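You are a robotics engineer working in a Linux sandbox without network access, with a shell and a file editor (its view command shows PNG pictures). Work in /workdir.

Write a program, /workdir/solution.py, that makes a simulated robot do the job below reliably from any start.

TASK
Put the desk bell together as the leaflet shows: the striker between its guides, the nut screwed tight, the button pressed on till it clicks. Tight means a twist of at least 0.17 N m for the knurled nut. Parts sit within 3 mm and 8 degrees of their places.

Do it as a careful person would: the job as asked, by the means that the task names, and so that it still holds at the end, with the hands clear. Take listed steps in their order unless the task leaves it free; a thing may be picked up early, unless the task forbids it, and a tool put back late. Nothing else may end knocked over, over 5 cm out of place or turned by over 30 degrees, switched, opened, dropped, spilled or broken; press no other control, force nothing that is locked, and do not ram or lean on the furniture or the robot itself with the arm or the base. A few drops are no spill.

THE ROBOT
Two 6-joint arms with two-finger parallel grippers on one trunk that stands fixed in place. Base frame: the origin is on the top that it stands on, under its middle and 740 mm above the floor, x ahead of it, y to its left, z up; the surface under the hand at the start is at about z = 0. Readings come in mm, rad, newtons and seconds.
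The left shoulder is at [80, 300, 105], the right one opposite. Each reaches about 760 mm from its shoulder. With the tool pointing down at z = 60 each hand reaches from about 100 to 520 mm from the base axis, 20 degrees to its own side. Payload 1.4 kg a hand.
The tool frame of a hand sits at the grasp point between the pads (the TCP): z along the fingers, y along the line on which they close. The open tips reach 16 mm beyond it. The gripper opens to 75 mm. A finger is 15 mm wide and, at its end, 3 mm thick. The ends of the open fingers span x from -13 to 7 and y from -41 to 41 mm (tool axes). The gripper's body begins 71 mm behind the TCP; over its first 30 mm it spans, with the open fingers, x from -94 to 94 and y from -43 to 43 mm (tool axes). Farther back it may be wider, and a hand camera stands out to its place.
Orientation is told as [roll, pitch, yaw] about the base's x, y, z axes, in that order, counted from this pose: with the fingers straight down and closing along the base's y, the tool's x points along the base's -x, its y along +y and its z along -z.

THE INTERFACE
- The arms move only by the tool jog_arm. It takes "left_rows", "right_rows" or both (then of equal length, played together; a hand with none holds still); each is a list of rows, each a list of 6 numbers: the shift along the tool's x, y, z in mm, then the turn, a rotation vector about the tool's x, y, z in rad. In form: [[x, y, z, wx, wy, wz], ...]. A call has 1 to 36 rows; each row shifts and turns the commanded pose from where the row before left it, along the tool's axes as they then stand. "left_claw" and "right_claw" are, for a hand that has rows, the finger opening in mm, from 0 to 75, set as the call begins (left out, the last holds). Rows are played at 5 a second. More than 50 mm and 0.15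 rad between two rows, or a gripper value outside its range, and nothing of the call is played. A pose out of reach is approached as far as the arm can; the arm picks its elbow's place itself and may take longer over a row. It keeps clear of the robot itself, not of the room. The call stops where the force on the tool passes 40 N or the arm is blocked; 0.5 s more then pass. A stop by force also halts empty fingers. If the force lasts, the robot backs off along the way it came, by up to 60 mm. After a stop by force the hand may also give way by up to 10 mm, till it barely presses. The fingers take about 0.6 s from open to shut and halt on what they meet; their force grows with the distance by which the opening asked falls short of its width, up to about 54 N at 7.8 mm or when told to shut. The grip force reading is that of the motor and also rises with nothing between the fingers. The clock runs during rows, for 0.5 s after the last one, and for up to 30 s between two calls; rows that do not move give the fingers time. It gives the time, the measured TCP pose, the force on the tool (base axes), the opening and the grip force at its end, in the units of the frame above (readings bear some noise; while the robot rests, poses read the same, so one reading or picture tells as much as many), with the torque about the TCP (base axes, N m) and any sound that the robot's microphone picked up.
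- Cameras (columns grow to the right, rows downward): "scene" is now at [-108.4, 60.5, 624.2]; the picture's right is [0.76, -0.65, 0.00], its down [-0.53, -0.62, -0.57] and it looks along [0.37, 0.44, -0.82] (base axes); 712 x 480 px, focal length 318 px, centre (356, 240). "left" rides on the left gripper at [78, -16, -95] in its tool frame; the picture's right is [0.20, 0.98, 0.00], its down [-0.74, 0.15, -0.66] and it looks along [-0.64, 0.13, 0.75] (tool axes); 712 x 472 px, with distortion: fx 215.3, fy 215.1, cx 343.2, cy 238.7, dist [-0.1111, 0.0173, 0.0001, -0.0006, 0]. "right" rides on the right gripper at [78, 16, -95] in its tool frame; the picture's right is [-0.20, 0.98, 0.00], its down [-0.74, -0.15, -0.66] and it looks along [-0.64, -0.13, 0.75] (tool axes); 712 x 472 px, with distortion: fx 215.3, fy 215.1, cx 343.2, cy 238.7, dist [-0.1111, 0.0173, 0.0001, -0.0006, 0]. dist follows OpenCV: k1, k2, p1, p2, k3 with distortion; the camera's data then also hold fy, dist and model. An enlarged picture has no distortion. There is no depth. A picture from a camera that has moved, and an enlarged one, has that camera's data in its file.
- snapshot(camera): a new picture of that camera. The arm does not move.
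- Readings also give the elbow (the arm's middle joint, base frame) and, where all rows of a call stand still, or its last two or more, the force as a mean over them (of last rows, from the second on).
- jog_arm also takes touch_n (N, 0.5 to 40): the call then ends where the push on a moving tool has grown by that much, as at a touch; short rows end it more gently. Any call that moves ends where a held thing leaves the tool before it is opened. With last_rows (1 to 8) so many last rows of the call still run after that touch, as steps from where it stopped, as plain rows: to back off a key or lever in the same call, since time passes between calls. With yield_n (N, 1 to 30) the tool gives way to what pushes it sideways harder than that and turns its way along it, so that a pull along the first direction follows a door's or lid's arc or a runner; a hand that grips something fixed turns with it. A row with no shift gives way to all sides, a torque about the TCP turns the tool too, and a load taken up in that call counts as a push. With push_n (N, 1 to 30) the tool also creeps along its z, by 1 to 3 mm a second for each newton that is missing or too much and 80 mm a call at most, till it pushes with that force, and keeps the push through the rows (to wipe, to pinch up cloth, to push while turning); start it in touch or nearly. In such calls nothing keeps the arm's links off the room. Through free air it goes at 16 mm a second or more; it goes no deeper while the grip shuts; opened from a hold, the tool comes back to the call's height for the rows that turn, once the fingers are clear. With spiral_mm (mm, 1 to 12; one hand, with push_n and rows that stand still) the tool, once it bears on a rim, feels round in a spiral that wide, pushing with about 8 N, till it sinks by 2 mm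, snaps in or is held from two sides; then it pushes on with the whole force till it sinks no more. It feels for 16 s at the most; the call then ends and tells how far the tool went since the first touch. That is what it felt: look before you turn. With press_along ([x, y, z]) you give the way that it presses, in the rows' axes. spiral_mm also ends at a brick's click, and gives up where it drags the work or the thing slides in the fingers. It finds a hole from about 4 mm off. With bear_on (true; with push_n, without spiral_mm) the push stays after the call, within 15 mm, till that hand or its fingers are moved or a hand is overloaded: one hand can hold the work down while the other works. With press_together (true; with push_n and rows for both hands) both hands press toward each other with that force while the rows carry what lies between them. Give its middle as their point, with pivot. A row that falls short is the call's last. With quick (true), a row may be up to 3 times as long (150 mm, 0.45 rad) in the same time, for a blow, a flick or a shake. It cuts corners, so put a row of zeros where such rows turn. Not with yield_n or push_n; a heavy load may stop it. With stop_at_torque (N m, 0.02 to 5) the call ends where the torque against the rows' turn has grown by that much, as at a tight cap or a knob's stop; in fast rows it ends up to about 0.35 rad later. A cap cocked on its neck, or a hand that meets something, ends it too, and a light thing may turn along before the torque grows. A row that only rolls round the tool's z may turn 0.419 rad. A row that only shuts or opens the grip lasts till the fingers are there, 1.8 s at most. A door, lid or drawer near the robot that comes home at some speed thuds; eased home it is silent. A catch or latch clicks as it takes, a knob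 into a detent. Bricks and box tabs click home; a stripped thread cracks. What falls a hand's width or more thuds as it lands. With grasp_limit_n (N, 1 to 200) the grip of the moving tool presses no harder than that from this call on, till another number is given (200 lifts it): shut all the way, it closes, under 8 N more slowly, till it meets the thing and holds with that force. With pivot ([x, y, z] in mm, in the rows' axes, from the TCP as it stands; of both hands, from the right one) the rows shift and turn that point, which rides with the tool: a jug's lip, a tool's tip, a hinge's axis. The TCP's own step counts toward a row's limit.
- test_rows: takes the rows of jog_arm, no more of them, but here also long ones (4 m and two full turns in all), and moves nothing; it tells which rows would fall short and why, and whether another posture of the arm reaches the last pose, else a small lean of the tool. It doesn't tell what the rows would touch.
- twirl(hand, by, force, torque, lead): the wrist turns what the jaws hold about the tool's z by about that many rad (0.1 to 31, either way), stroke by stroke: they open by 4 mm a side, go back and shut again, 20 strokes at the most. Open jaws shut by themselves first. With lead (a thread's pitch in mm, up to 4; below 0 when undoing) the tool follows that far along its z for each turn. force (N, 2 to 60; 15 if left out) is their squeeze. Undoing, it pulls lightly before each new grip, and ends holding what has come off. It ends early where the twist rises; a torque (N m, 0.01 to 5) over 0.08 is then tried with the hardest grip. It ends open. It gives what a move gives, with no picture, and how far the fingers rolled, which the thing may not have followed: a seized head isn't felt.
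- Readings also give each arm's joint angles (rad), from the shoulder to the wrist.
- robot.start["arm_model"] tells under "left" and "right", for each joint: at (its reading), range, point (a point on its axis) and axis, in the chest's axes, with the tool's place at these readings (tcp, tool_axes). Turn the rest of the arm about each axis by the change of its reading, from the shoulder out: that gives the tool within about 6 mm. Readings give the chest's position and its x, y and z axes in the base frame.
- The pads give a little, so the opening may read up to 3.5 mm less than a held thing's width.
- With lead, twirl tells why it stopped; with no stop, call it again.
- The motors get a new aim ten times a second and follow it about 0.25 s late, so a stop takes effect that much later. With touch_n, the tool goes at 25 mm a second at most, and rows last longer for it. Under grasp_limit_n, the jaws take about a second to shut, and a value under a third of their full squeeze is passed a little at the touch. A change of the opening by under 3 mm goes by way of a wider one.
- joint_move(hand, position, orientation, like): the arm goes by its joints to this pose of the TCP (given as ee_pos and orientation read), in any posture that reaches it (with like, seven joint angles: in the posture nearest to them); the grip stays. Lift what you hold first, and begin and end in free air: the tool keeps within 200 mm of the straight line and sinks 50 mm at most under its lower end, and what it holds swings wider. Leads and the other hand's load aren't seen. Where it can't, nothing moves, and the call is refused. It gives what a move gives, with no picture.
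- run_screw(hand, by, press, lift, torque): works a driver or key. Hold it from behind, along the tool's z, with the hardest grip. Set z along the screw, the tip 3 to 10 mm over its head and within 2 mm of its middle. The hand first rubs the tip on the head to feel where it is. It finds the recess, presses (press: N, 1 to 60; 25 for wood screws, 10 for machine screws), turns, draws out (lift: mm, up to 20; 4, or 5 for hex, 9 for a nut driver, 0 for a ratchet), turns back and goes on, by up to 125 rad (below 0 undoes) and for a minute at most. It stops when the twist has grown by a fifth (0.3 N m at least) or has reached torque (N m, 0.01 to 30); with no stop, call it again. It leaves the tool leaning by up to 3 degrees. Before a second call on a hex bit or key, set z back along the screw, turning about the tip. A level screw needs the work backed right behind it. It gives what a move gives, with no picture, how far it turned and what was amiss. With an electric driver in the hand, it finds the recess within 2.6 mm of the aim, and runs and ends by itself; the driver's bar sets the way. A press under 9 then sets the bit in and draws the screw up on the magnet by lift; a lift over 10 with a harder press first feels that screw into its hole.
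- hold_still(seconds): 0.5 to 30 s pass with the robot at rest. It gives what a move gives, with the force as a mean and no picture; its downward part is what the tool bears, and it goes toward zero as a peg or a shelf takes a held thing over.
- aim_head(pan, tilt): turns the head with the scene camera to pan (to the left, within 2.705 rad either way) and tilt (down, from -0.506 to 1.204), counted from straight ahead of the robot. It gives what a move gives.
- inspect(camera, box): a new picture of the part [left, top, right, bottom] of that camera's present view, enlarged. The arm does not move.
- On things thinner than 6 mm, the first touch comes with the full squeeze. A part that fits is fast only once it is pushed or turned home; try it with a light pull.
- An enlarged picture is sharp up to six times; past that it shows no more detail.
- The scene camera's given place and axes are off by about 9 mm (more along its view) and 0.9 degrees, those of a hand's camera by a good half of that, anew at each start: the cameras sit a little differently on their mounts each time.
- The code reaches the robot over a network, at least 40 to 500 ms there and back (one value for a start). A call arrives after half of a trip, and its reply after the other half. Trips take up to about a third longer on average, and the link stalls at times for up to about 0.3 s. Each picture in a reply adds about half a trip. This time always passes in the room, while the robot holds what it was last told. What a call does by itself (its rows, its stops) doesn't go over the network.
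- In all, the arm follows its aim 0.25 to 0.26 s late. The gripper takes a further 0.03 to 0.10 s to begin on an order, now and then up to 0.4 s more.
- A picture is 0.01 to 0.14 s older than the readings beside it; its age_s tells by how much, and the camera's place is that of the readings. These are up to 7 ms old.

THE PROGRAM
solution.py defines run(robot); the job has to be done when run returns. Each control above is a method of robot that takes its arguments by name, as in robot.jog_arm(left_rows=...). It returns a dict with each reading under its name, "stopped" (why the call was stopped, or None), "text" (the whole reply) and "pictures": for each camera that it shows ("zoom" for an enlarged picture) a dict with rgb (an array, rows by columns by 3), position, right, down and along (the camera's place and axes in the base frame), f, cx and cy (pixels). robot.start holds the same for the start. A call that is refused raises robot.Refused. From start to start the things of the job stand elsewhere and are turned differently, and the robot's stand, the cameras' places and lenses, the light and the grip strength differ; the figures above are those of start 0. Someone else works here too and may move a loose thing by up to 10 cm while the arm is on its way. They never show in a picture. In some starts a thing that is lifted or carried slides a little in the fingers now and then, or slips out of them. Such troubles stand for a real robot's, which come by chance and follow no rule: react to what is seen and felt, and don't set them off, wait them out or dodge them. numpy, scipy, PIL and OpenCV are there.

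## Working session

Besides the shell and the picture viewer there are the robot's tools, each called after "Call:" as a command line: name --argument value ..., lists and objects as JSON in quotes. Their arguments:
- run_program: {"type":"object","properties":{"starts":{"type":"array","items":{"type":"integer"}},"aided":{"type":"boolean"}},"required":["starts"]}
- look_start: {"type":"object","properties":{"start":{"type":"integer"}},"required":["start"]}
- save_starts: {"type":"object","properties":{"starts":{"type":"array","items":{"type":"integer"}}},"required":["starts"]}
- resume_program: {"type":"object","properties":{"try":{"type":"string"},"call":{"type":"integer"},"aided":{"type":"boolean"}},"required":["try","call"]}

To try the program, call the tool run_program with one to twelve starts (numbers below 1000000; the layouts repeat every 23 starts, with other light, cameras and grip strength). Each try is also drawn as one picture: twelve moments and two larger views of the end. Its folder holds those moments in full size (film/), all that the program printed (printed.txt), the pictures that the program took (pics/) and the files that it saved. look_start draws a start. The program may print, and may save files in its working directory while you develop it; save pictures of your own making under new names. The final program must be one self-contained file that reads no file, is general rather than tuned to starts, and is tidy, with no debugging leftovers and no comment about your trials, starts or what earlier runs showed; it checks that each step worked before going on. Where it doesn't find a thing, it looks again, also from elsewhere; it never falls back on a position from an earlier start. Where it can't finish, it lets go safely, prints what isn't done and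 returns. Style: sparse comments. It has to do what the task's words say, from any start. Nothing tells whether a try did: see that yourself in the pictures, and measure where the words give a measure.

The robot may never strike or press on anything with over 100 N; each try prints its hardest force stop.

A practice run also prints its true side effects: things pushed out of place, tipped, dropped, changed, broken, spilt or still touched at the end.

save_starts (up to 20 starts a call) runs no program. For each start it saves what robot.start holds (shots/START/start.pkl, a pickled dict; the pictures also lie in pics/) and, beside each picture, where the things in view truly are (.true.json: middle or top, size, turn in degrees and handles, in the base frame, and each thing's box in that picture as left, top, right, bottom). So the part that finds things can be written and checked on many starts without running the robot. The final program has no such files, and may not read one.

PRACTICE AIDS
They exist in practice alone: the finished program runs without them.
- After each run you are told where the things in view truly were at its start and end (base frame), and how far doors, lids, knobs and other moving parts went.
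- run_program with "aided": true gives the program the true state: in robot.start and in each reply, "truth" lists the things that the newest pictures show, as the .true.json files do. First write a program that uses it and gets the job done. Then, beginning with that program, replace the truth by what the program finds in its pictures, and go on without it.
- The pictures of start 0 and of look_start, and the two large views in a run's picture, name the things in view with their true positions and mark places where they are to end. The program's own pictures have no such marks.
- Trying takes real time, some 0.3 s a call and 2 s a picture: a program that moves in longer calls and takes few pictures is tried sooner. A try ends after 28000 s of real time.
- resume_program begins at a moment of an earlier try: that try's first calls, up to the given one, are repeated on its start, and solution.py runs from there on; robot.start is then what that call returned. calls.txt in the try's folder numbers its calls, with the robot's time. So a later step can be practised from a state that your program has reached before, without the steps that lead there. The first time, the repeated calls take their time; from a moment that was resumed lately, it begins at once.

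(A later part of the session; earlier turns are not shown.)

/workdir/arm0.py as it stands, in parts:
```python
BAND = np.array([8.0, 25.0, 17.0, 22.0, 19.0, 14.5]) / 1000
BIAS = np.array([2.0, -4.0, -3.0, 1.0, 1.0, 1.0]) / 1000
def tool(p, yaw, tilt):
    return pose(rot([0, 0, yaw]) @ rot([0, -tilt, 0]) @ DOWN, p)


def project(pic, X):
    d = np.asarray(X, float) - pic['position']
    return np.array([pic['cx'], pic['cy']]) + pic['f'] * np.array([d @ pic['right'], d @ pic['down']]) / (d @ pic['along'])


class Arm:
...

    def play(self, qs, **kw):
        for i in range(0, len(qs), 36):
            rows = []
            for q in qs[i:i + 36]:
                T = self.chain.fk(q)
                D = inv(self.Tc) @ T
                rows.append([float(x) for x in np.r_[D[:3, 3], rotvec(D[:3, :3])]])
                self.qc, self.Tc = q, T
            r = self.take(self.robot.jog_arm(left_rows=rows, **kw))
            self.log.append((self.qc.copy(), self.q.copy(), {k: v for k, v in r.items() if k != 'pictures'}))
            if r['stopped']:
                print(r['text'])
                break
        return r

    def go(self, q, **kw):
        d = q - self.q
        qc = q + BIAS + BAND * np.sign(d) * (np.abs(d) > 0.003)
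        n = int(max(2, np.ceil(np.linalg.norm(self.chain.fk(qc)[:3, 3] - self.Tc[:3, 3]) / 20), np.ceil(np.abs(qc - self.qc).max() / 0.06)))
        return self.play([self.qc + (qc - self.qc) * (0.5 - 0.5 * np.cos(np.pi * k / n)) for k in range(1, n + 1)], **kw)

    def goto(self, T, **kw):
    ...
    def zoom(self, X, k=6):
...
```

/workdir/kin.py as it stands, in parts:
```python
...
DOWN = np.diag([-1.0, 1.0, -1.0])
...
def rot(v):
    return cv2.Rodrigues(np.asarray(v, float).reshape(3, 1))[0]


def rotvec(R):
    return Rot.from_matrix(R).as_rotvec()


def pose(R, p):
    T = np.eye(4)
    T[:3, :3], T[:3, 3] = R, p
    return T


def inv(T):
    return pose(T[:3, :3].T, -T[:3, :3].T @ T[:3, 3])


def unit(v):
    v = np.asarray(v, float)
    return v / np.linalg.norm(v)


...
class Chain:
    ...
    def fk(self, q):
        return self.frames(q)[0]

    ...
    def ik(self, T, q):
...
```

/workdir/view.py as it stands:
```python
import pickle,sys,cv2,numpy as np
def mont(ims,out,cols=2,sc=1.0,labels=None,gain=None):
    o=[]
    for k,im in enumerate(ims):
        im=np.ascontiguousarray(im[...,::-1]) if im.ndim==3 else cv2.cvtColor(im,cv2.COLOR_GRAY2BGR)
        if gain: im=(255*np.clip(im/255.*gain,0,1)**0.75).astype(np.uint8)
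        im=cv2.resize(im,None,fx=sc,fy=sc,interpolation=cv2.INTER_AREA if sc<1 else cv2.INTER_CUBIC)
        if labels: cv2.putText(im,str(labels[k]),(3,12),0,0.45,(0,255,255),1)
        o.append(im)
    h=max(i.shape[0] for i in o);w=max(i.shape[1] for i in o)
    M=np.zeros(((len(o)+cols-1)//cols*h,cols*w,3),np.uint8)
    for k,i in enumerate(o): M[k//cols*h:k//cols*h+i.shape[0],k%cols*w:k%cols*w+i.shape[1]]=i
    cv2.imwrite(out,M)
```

View /workdir/tmp/m0.png

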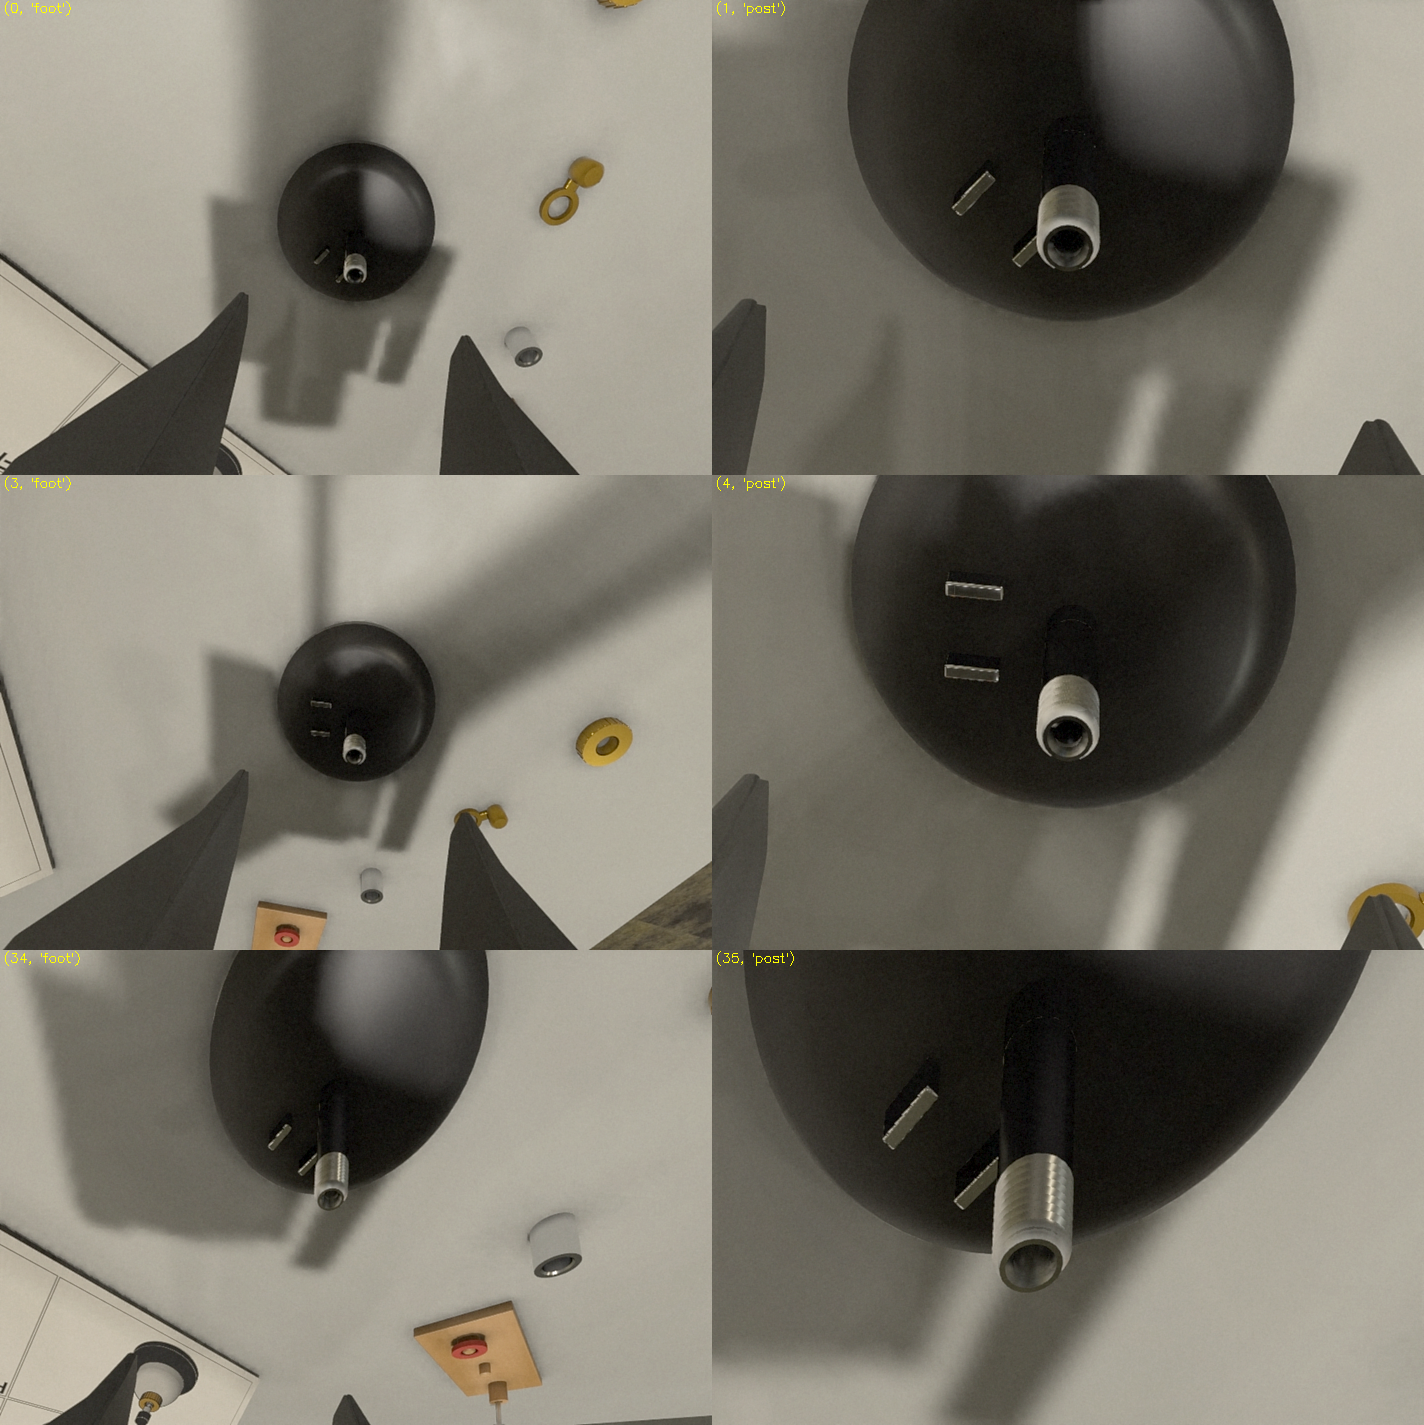

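View /workdir/tmp/m1.png

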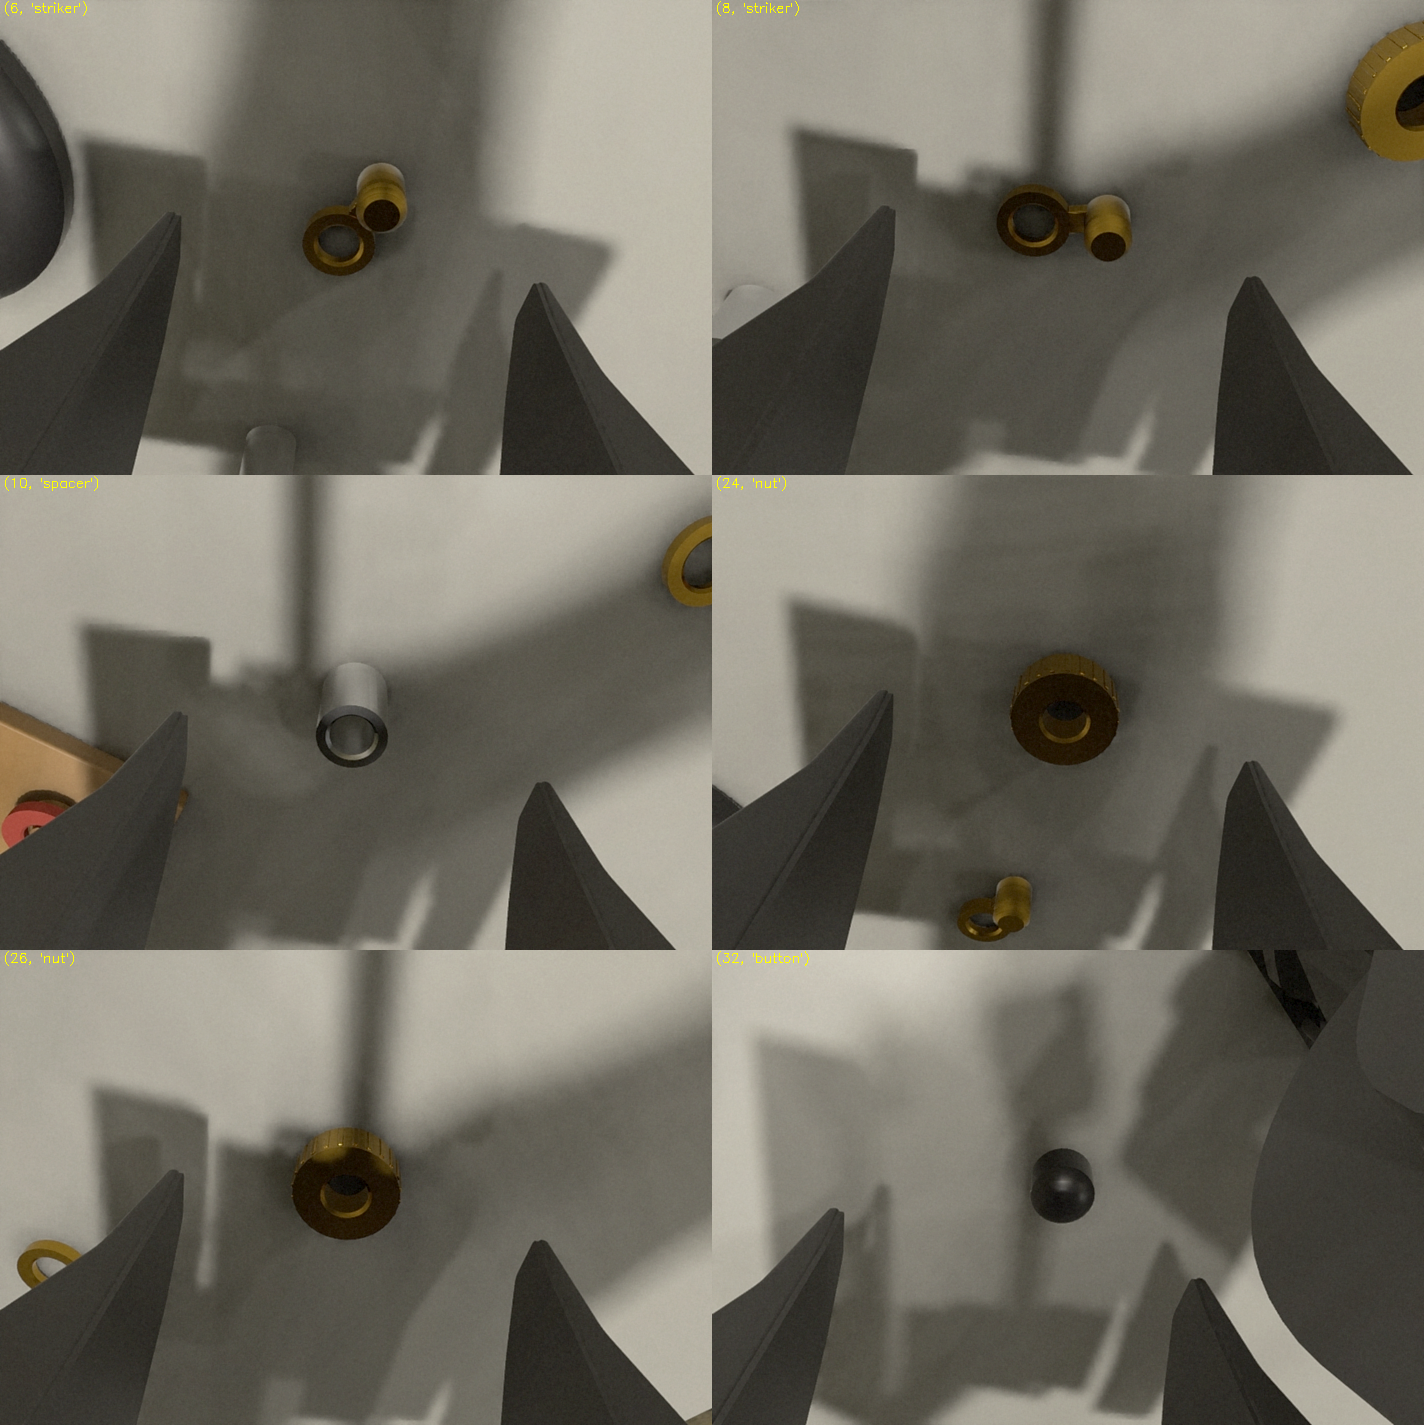

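View /workdir/tmp/m2.png

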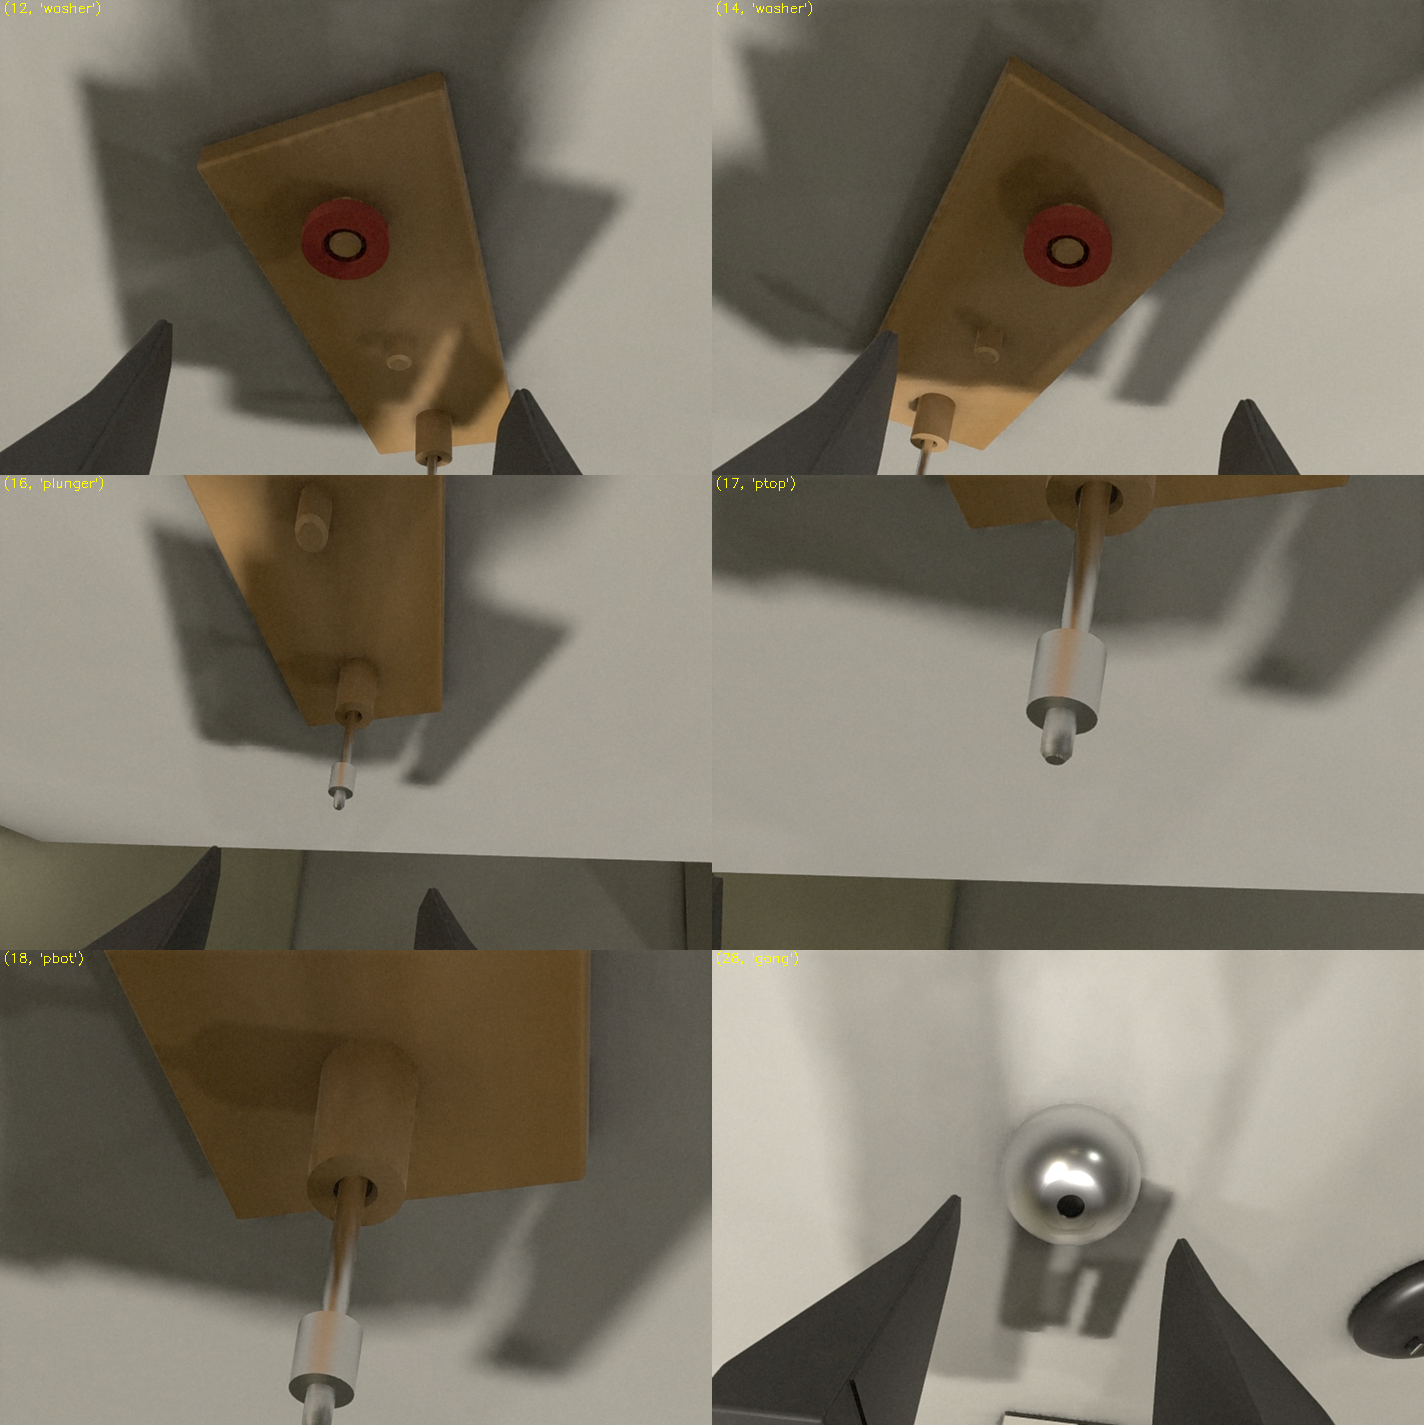

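```bash
cd /workdir; cat > exp.py <<'E'
import pickle
def run(robot):
    A=Arm(robot)
    P={t['name'].split()[-1]:np.array(t['centre']) for t in robot.start['truth']}
    shots=[]
    def shot(tag,X,k):
        p=A.zoom(X,k); shots.append((tag,A.q.copy(),A.T.copy(),p))
    def yaw(X): return np.arctan2(X[1]-300,X[0]-60)
    def size(X,r):
        c=(A.T@[78,-16,-95,1])[:3]; d=X-c; al=A.T[:3,:3]@[-0.64,0.13,0.75]
        return float(np.clip(200/(215*r*np.linalg.norm(d)/(d@al)**2),1.3,6)), d@al/np.linalg.norm(d)
    F=P['foot']
    A.goto(tool([380,330,140],0,0.1))
    # fingers
    for w in (75,60,40,20,8,0):
        A.play([A.qc]*3,left_claw=w)
        shot(f'fing{w}',(A.T@[0,0,0,1])[:3],3 if w>30 else 5)
        print(w,A.r['left_grip_width'])
    A.play([A.qc]*3,left_claw=75)
    # low views
    for p,y,t in [([300,330,75],0.1,0.85),([310,400,60],0.7,0.8),([390,480,75],0.55,0.85),([480,490,110],0.5,0.85)]:
        A.goto(tool([p[0],p[1],150],y,t))
        if not A.goto(tool(p,y,t)): continue
        for n,r in [('foot',50),('striker',22),('spacer',18),('nut',18),('washer',18),('plunger',35)]:
            k,c=size(P[n],r)
            if c>0.6 and np.linalg.norm(P[n]-A.T[:3,3])<200: shot(n,P[n],k)
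        A.goto(tool([p[0],p[1],150],y,t))
    for p,y,t in [([300,260,150],-0.2,0.3),([190,160,100],-0.8,0.5)]:
        if not A.goto(tool(p,y,t)): continue
        for n,r in [('gong',38),('button',18)]:
            k,c=size(P[n],r)
            if c>0.6 and np.linalg.norm(P[n]-A.T[:3,3])<200: shot(n,P[n],k)
    A.goto(tool([300,300,160],0,0.2))
    rng=np.random.default_rng(1)
    n=0
    while n<40:
        p=np.array([rng.uniform(230,450),rng.uniform(280,520),rng.uniform(115,240)])
        if p[1]<300+(p[0]-380)*0.9+ (p[2]-115)*0.0: continue
        T=pose(rot([0,0,yaw(p)+rng.uniform(-1.2,1.2)])@rot([rng.uniform(-.25,.25),-rng.uniform(-0.1,0.5),0])@DOWN,p)
        q=A.chain.ik(T,A.q)
        if q is None or (q>A.chain.hi-0.06).any() or (q<A.chain.lo+0.06).any(): continue
        R=np.array([[0.20, 0.98, 0], [-0.74, 0.15, -0.66], [-0.64, 0.13, 0.75]])
        d=R@((inv(T)@np.r_[F,1])[:3]-[78,-16,-95])
        if d[2]<60 or abs(d[0]/d[2])>0.9 or not -0.75<d[1]/d[2]<-0.3: continue
        A.go(q); n+=1
        k,c=size(F,55); shot('cal',F,k)
    pickle.dump((A.log,shots),open('log.pkl','wb'))
E
cat kin.py arm0.py exp.py > solution.py
```

```text
(no output)
```

Call:
run_program --starts '[0,23]' --aided true

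```text
start 0: the program crashed; ended at 59 s after 47 calls; force stops 0; side effects: none; picture: runs/008_start0/film.png
truly, at the start (base frame, mm): bell foot middle [376.0, 316.0, 28.0], turned -31.0 degrees; bell striker middle [333.0, 417.0, 8.0], turned 178.0 degrees; bell spacer middle [422.0, 439.0, 11.0], turned 176.0 degrees; fibre washer middle [515.0, 464.0, 16.0], turned -131.0 degrees; bell gong middle [199.0, 180.0, 14.0], turned 120.0 degrees; bell plunger middle [581.0, 539.0, 36.0], turned -131.0 degrees; knurled nut middle [257.0, 392.0, 5.0], turned -163.0 degrees; bell button middle [155.0, 297.0, 6.0], turned 129.0 degrees; bell leaflet middle [563.0, 111.0, 133.0], turned -135.0 degrees; bell parts board middle [548.0, 502.0, 13.0], turned -131.0 degrees
truly, at the end (base frame, mm): bell foot middle [376.0, 316.0, 28.0], turned -31.0 degrees; bell striker middle [333.0, 417.0, 8.0], turned 178.0 degrees; bell spacer middle [422.0, 439.0, 11.0], turned 176.0 degrees; fibre washer middle [515.0, 464.0, 16.0], turned -131.0 degrees; bell gong middle [199.0, 180.0, 14.0], turned 120.0 degrees; bell plunger middle [581.0, 539.0, 36.0], turned -131.0 degrees; knurled nut middle [257.0, 392.0, 5.0], turned -163.0 degrees; bell button middle [155.0, 297.0, 6.0], turned 129.0 degrees; bell parts board middle [548.0, 502.0, 13.0], turned -131.0 degrees; bell leaflet middle [563.0, 111.0, 133.0], turned -135.0 degrees
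75 75.1
60 59.8
40 40.1
20 20.1
8 8.2
0 0.0
Traceback (most recent call last):
  File "solution.py", line 185, in run
    A.go(q); n+=1
    ~~~~^^^
  File "solution.py", line 121, in go
    return self.play([self.qc + (qc - self.qc) * (0.5 - 0.5 * np.cos(np.pi * k / n)) for k in range(1, n + 1)], **kw)
           ~~~~~~~~~^^^^^^^^^^^^^^^^^^^^^^^^^^^^^^^^^^^^^^^^^^^^^^^^^^^^^^^^^^^^^^^^^^^^^^^^^^^^^^^^^^^^^^^^^^^^^^^^^
  File "solution.py", line 110, in play
    r = self.take(self.robot.jog_arm(left_rows=rows, **kw))
                  ~~~~~~~~~~~~~~~~~~^^^^^^^^^^^^^^^^^^^^^^
Refused: row 5 steps farther than a row can; nothing moved

start 23: the program crashed; ended at 65 s after 47 calls; force stops 0; side effects: none; picture: runs/008_start23/film.png
truly, at the start (base frame, mm): bell foot middle [376.0, 316.0, 28.0], turned -31.0 degrees; bell striker middle [333.0, 417.0, 8.0], turned 178.0 degrees; bell spacer middle [422.0, 439.0, 11.0], turned 176.0 degrees; fibre washer middle [515.0, 464.0, 16.0], turned -131.0 degrees; bell gong middle [199.0, 180.0, 14.0], turned 120.0 degrees; bell plunger middle [581.0, 539.0, 36.0], turned -131.0 degrees; knurled nut middle [257.0, 392.0, 5.0], turned -163.0 degrees; bell button middle [155.0, 297.0, 6.0], turned 129.0 degrees; bell leaflet middle [563.0, 111.0, 133.0], turned -135.0 degrees; bell parts board middle [548.0, 502.0, 13.0], turned -131.0 degrees
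truly, at the end (base frame, mm): bell foot middle [376.0, 316.0, 28.0], turned -31.0 degrees; bell striker middle [333.0, 417.0, 8.0], turned 178.0 degrees; bell spacer middle [422.0, 439.0, 11.0], turned 176.0 degrees; fibre washer middle [515.0, 464.0, 16.0], turned -131.0 degrees; bell gong middle [199.0, 180.0, 14.0], turned 120.0 degrees; bell plunger middle [581.0, 539.0, 36.0], turned -131.0 degrees; knurled nut middle [257.0, 392.0, 5.0], turned -163.0 degrees; bell button middle [155.0, 297.0, 6.0], turned 129.0 degrees; bell parts board middle [548.0, 502.0, 13.0], turned -131.0 degrees; bell leaflet middle [563.0, 111.0, 133.0], turned -135.0 degrees
75 74.9
60 60.1
40 40.2
20 19.9
8 8.2
0 0.0
Traceback (most recent call last):
  File "solution.py", line 185, in run
    A.go(q); n+=1
    ~~~~^^^
  File "solution.py", line 121, in go
    return self.play([self.qc + (qc - self.qc) * (0.5 - 0.5 * np.cos(np.pi * k / n)) for k in range(1, n + 1)], **kw)
           ~~~~~~~~~^^^^^^^^^^^^^^^^^^^^^^^^^^^^^^^^^^^^^^^^^^^^^^^^^^^^^^^^^^^^^^^^^^^^^^^^^^^^^^^^^^^^^^^^^^^^^^^^^
  File "solution.py", line 110, in play
    r = self.take(self.robot.jog_arm(left_rows=rows, **kw))
                  ~~~~~~~~~~~~~~~~~~^^^^^^^^^^^^^^^^^^^^^^
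Refused: row 5 steps farther than a row can; nothing moved
```

```bash
cd /workdir; python3 - <<'E'
s=open('arm0.py').read()
s=s.replace("""    def play(self, qs, **kw):
""","""    def play(self, qs, **kw):
        fine, last = [], self.qc
        for q in qs:
            D = inv(self.chain.fk(last)) @ self.chain.fk(q)
            n = int(max(np.linalg.norm(D[:3, 3]) / 40, np.linalg.norm(rotvec(D[:3, :3])) / 0.13)) + 1
            fine += [last + (q - last) * k / n for k in range(1, n + 1)]
            last = q
        qs = fine
""")
open('arm0.py','w').write(s)
E
cat kin.py arm0.py exp.py > solution.py
```

```text
(no output)
```

Call:
run_program --starts '[0,23]' --aided true

```text
start 0: the program ran to its end; ended at 199 s after 122 calls; force stops 0; side effects: none; picture: runs/009_start0/film.png
truly, at the start (base frame, mm): bell foot middle [376.0, 316.0, 28.0], turned -31.0 degrees; bell striker middle [333.0, 417.0, 8.0], turned 178.0 degrees; bell spacer middle [422.0, 439.0, 11.0], turned 176.0 degrees; fibre washer middle [515.0, 464.0, 16.0], turned -131.0 degrees; bell gong middle [199.0, 180.0, 14.0], turned 120.0 degrees; bell plunger middle [581.0, 539.0, 36.0], turned -131.0 degrees; knurled nut middle [257.0, 392.0, 5.0], turned -163.0 degrees; bell button middle [155.0, 297.0, 6.0], turned 129.0 degrees; bell leaflet middle [563.0, 111.0, 133.0], turned -135.0 degrees; bell parts board middle [548.0, 502.0, 13.0], turned -131.0 degrees
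truly, at the end (base frame, mm): bell foot middle [376.0, 316.0, 28.0], turned -31.0 degrees; bell striker middle [333.0, 417.0, 8.0], turned 178.0 degrees; bell spacer middle [422.0, 439.0, 11.0], turned 176.0 degrees; fibre washer middle [515.0, 464.0, 16.0], turned -131.0 degrees; bell gong middle [199.0, 180.0, 14.0], turned 120.0 degrees; bell plunger middle [581.0, 539.0, 36.0], turned -131.0 degrees; knurled nut middle [257.0, 392.0, 5.0], turned -163.0 degrees; bell button middle [155.0, 297.0, 6.0], turned 129.0 degrees; bell parts board middle [548.0, 502.0, 13.0], turned -131.0 degrees; bell leaflet middle [563.0, 111.0, 133.0], turned -135.0 degrees
75 75.1
60 59.8
40 40.1
20 20.1
8 8.2
0 0.0

start 23: the program ran to its end; ended at 214 s after 122 calls; force stops 0; side effects: none; picture: runs/009_start23/film.png
truly, at the start (base frame, mm): bell foot middle [376.0, 316.0, 28.0], turned -31.0 degrees; bell striker middle [333.0, 417.0, 8.0], turned 178.0 degrees; bell spacer middle [422.0, 439.0, 11.0], turned 176.0 degrees; fibre washer middle [515.0, 464.0, 16.0], turned -131.0 degrees; bell gong middle [199.0, 180.0, 14.0], turned 120.0 degrees; bell plunger middle [581.0, 539.0, 36.0], turned -131.0 degrees; knurled nut middle [257.0, 392.0, 5.0], turned -163.0 degrees; bell button middle [155.0, 297.0, 6.0], turned 129.0 degrees; bell leaflet middle [563.0, 111.0, 133.0], turned -135.0 degrees; bell parts board middle [548.0, 502.0, 13.0], turned -131.0 degrees
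truly, at the end (base frame, mm): bell foot middle [376.0, 316.0, 28.0], turned -31.0 degrees; bell striker middle [333.0, 417.0, 8.0], turned 178.0 degrees; bell spacer middle [422.0, 439.0, 11.0], turned 176.0 degrees; fibre washer middle [515.0, 464.0, 16.0], turned -131.0 degrees; bell gong middle [199.0, 180.0, 14.0], turned 120.0 degrees; bell plunger middle [581.0, 539.0, 36.0], turned -131.0 degrees; knurled nut middle [257.0, 392.0, 5.0], turned -163.0 degrees; bell button middle [155.0, 297.0, 6.0], turned 129.0 degrees; bell parts board middle [548.0, 502.0, 13.0], turned -131.0 degrees; bell leaflet middle [563.0, 111.0, 133.0], turned -135.0 degrees
75 74.9
60 60.1
40 40.2
20 19.9
8 8.2
0 0.0
```

```bash
cd /workdir; python3 -c "
from view import *
log,sh=pickle.load(open('runs/009_start0/log.pkl','rb'))
I=[i for i,s in enumerate(sh) if s[0]!='cal']
print([(i,sh[i][0]) for i in I])
J=I[6:]
mont([sh[i][3]['rgb'] for i in J],f'tmp/m0.png',4,0.6,[(i,sh[i][0]) for i in J],1.3)
"
```

```text
[(0, 'fing75'), (1, 'fing60'), (2, 'fing40'), (3, 'fing20'), (4, 'fing8'), (5, 'fing0'), (6, 'foot'), (7, 'striker'), (8, 'spacer'), (9, 'nut'), (10, 'foot'), (11, 'striker'), (12, 'spacer'), (13, 'nut'), (14, 'spacer'), (15, 'washer'), (16, 'washer'), (17, 'plunger'), (18, 'gong')]
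```

View /workdir/tmp/m0.png

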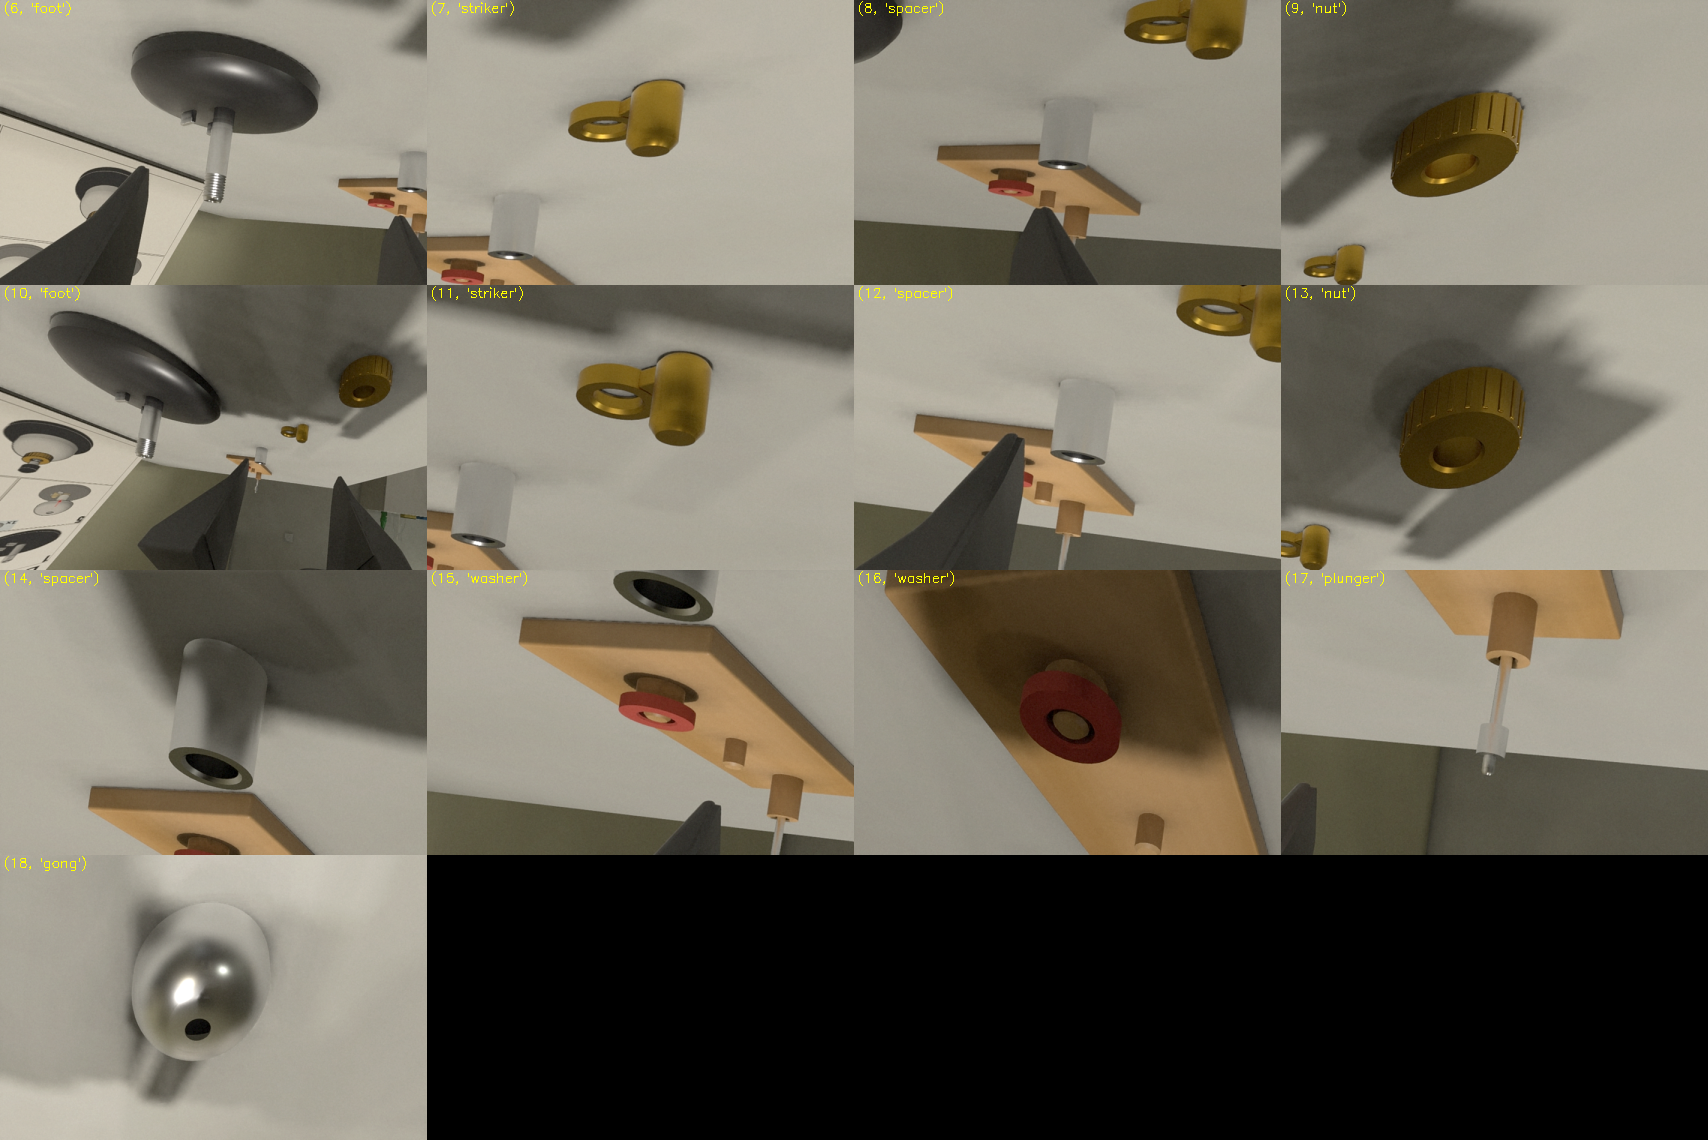

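```bash
cd /workdir; cat > exp.py <<'E'
import pickle
def run(robot):
    A=Arm(robot)
    shots=[]
    A.goto(tool([330,300,200],0,0.3))
    r=robot.aim_head(pan=0.7,tilt=0.6)
    C=robot.snapshot(camera='scene')['pictures']['scene']['position']
    X=np.array([170,130,400.])
    v=unit(C-X)
    for sgn in (1,):
      best=None
      for a in np.arange(0,6.28,0.1):
        y=-v*sgn; x0=unit(np.cross(y,[0,0,1])); x=rot(y*a)@x0
        T=pose(np.c_[x,y,np.cross(x,y)],X)
        for seed in ([0.8,-0.3,1.4,0.5,1.57,0],[0.8,-0.3,1.4,0.0,0.7,0],[0.8,-0.3,1.4,0.0,2.4,0]):
            q=A.chain.ik(T,seed)
            if q is None: continue
            m=min((A.chain.hi-q).min(),(q-A.chain.lo).min())
            if best is None or m>best[0]: best=(m,q)
      print(best)
      A.go(np.r_[A.q[0],best[1][1:]]); A.go(best[1])
      print(A.T[:3,3])
      for w in (75,20):
        A.play([A.qc]*3,left_claw=w)
        p=robot.snapshot(camera='scene')['pictures']['scene']
        for k,off in ((1.7,-50),(5,0)):
            u=project(p,(A.T@[0,0,off,1])[:3]); W,H=356/k,240/k
            u=np.clip(u,[W,H],[712-W,480-H])
            z=robot.inspect(camera='scene',box=[int(u[0]-W),int(u[1]-H),int(u[0]+W),int(u[1]+H)])['pictures']['zoom']
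            shots.append(('side',A.q.copy(),A.T.copy(),z))
    A.play([A.qc]*3,left_claw=75)
    A.go(np.r_[0,A.q[1:]])
    A.goto(tool([330,300,200],0,0.3))
    A.goto(tool([376,316,110],0,0.0))
    F=np.array([376,316,40.])
    n0=len(A.log)
    p=A.zoom(F,6)
    u=project(robot.snapshot(camera='left')['pictures']['left'],F)
    box=[int(u[0]-59),int(u[1]-39),int(u[0]+60),int(u[1]+40)]
    for j in (0,3,4,2,1):
        A.play([A.q+BIAS]*2)
        st=[0.0015,0.003,0.002,0.003,0.003,0.003][j]
        for s in [BAND[j]*0.5/st]+[1]*14+[-BAND[j]/st]+[-1]*16:
            q=A.qc.copy(); q[j]+=s*st
            A.play([q])
            z=robot.inspect(camera='left',box=box)['pictures']['zoom'] if j in (0,3,4) else None
            shots.append((f'j{j}',A.q.copy(),A.qc.copy(),z))
    pickle.dump((A.log,shots),open('log.pkl','wb'))
E
cat kin.py arm0.py exp.py > solution.py
```

```text
(no output)
```

Call:
run_program --starts '[0]' --aided true

```text
start 0: the program ran to its end; ended at 185 s after 280 calls; force stops 0; side effects: none; picture: runs/010_start0/film.png
truly, at the start (base frame, mm): bell foot middle [376.0, 316.0, 28.0], turned -31.0 degrees; bell striker middle [333.0, 417.0, 8.0], turned 178.0 degrees; bell spacer middle [422.0, 439.0, 11.0], turned 176.0 degrees; fibre washer middle [515.0, 464.0, 16.0], turned -131.0 degrees; bell gong middle [199.0, 180.0, 14.0], turned 120.0 degrees; bell plunger middle [581.0, 539.0, 36.0], turned -131.0 degrees; knurled nut middle [257.0, 392.0, 5.0], turned -163.0 degrees; bell button middle [155.0, 297.0, 6.0], turned 129.0 degrees; bell leaflet middle [563.0, 111.0, 133.0], turned -135.0 degrees; bell parts board middle [548.0, 502.0, 13.0], turned -131.0 degrees
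truly, at the end (base frame, mm): bell foot middle [376.0, 316.0, 28.0], turned -31.0 degrees; bell striker middle [333.0, 417.0, 8.0], turned 178.0 degrees; bell spacer middle [422.0, 439.0, 11.0], turned 176.0 degrees; bell gong middle [199.0, 180.0, 14.0], turned 120.0 degrees; knurled nut middle [257.0, 392.0, 5.0], turned -163.0 degrees; bell button middle [155.0, 297.0, 6.0], turned 129.0 degrees; bell leaflet middle [563.0, 111.0, 133.0], turned -135.0 degrees; bell parts board middle [548.0, 502.0, 13.0], turned -131.0 degrees
(np.float64(0.45953404973587175), array([ 0.06074449, -1.07635595,  2.29536364, -0.03069838,  0.53882238,
        1.12438013]))
[170.8 128.6 400.4]
```

```bash
cd /workdir; cat > an3.py <<'E'
from view import *
from kin import *
np.set_printoptions(precision=1,suppress=True,linewidth=200)
log,sh=pickle.load(open('runs/010_start0/log.pkl','rb'))
ims=[]
for s in sh[:4]:
    im=(255*np.clip(s[3]['rgb']/255.*1.6,0,1)**0.7).astype(np.uint8).copy(); p=s[3]
    def pr(X):
        d=(s[2]@np.r_[X,1])[:3]-p['position']; return (int(p['cx']+p['f']*(d@p['right'])/(d@p['along'])),int(p['cy']+p['f']*(d@p['down'])/(d@p['along'])))
    y=-(37.5 if len(ims)<2 else 10)
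    cv2.arrowedLine(im,pr([0,y,0]),pr([20,y,0]),(255,0,0),1); cv2.arrowedLine(im,pr([0,y,0]),pr([0,y,20]),(0,0,255),1)
    ims.append(im)
mont(ims,'tmp/m0.png',2,1)
for j in (0,3,4,2,1):
    S=[s for s in sh if s[0]==f'j{j}']
    print('joint',j)
    print(' cmd ',np.array([s[2][j]-S[0][2][j] for s in S])*1000)
    print(' read',np.array([s[1][j]-S[0][1][j] for s in S])*1000)
    if S[0][3] is not None:
        g=lambda s:cv2.cvtColor(s[3]['rgb'],cv2.COLOR_RGB2GRAY)
        a=g(S[0]); c=np.array(np.unravel_index(np.argmax(cv2.GaussianBlur(cv2.morphologyEx(a,cv2.MORPH_TOPHAT,np.ones((101,101))),(0,0),15)[100:-100,100:-100]),(a.shape[0]-200,a.shape[1]-200)))+100
        t=a[c[0]-50:c[0]+50,c[1]-50:c[1]+50]
        o=[]
        for s in S:
            m=cv2.matchTemplate(g(s),t,cv2.TM_CCOEFF_NORMED); y,x=np.unravel_index(m.argmax(),m.shape)
            o.append([x+0.5*(m[y,x-1]-m[y,x+1])/(m[y,x-1]-2*m[y,x]+m[y,x+1]),y+0.5*(m[y-1,x]-m[y+1,x])/(m[y-1,x]-2*m[y,x]+m[y+1,x])])
        o=np.array(o);o-=o[0]
        pr=[]
        for s in S:
            p=s[3]; d=np.array([376,316,55])-p['position']; pr.append([p['f']*(d@p['right'])/(d@p['along']),p['f']*(d@p['down'])/(d@p['along'])])
        pr=np.array(pr);pr-=pr[0]; k=1 if j==3 else 0
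        print(' pred',pr[:,k]*0.13); print(' seen',o[:,k]*0.13)
E
python3 an3.py
```

```text
joint 0
 cmd  [  0.    1.5   3.    4.5   6.    7.5   9.   10.5  12.   13.5  15.   16.5  18.   19.5  21.   13.   11.5  10.    8.5   7.    5.5   4.    2.5   1.   -0.5  -2.   -3.5  -5.   -6.5  -8.   -9.5 -11. ]
 read [ 0.   0.3  1.1  1.4  1.9  1.9  1.9  2.1  4.3  6.   5.9  8.4 11.2 13.4 13.6 12.8 12.5 11.7 10.9 11.2  8.9  8.9  7.9  7.9  7.3  5.9  5.6  3.7  3.7  2.2  2.2  0.8]
 pred [0.  0.  0.2 0.4 0.5 0.6 0.8 0.9 1.4 2.1 2.2 2.9 3.6 4.3 4.1 3.8 3.8 3.7 3.2 3.3 2.7 2.7 2.4 2.4 2.2 1.8 1.7 1.2 1.2 0.8 0.7 0.1]
 seen [0.  0.  0.  0.1 0.1 0.2 0.3 0.3 0.9 1.5 1.6 2.4 3.2 3.9 4.  4.  4.  4.1 4.1 4.1 4.1 4.  4.  4.  3.9 3.5 3.4 2.8 2.8 2.3 2.2 1.7]
joint 3
 cmd  [  0.   3.   6.   9.  12.  15.  18.  21.  24.  27.  30.  33.  36.  39.  42.  20.  17.  14.  11.   8.   5.   2.  -1.  -4.  -7. -10. -13. -16. -19. -22. -25. -28.]
 read [ 0.   3.2  3.3  3.6  3.6  6.2  6.1 14.5 16.5 16.5 19.4 25.  26.3 26.3 31.9 32.2 32.3 29.8 29.8 29.9 30.  27.6 27.7 27.9 28.1 28.1 21.7 21.9 16.9 17.2 12.  10.1]
 pred [0.  0.6 0.5 0.6 0.6 0.7 0.8 3.4 3.2 3.3 3.7 5.4 5.8 5.7 7.1 6.7 6.6 6.  6.  5.9 5.8 5.7 5.4 5.2 5.1 5.2 3.9 3.7 3.  3.  1.4 1.2]
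 seen [ 0.  -0.  -0.  -0.  -0.   0.3  0.3  2.8  2.9  2.9  3.3  5.   5.3  5.3  6.9  7.1  7.   7.   6.9  6.9  6.8  6.7  6.7  6.6  6.6  6.5  4.9  4.8  3.5  3.5  2.3  1.9]
joint 4
 cmd  [  0.   3.   6.   9.  12.  15.  18.  21.  24.  27.  30.  33.  36.  39.  42.  23.  20.  17.  14.  11.   8.   5.   2.  -1.  -4.  -7. -10. -13. -16. -19. -22. -25.]
 read [ 0.  -0.   2.   2.   1.9  8.   7.9 15.  15.  15.  20.  22.  28.  27.  32.  32.  32.  31.9 30.9 30.9 29.  28.9 28.9 29.  21.9 19.9 19.9 13.9 11.9 11.9 11.9  4.8]
 pred [ 0.  -0.2  0.1 -0.1 -0.8 -1.6 -1.7 -2.3 -2.5 -2.6 -4.  -4.3 -5.3 -5.8 -6.6 -6.6 -6.6 -6.2 -6.  -5.9 -6.5 -6.  -5.8 -5.5 -4.4 -4.1 -4.  -2.3 -2.  -1.7 -1.4 -0.1]
 seen [ 0.   0.   0.   0.   0.  -1.2 -1.2 -2.7 -2.7 -2.7 -4.  -4.  -5.4 -5.5 -6.8 -7.  -7.  -7.  -7.  -6.9 -6.9 -6.9 -6.9 -6.8 -5.3 -4.9 -4.8 -3.2 -2.9 -2.8 -2.7 -1.1]
joint 2
 cmd  [  0.   2.   4.   6.   8.  10.  12.  14.  16.  18.  20.  22.  24.  26.  28.  11.   9.   7.   5.   3.   1.  -1.  -3.  -5.  -7.  -9. -11. -13. -15. -17. -19. -21.]
 read [ 0.   0.5 -1.2  0.   5.5  5.6  6.1  6.1  7.   7.6  8.  11.7 18.8 22.1 23.  22.1 21.2 21.2 21.4 19.3 19.3 20.6 18.6 18.7 17.6 18.9  8.9 10.   9.6  8.7  5.5  4.5]
joint 1
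 cmd  [  0.   3.   6.   9.  12.  15.  18.  21.  24.  27.  30.  33.  36.  39.  42.  17.  14.  11.   8.   5.   2.  -1.  -4.  -7. -10. -13. -16. -19. -22. -25. -28. -31.]
 read [ 0.   1.1  1.1  1.5  1.1  1.5  9.1  9.5 10.   9.2 11.2 26.5 26.3 26.7 27.1 28.9 27.4 27.  28.5 28.  26.8 25.8 26.9 26.6 26.1 27.6 26.2 23.3 21.9  8.8 10.6  9.8]
```

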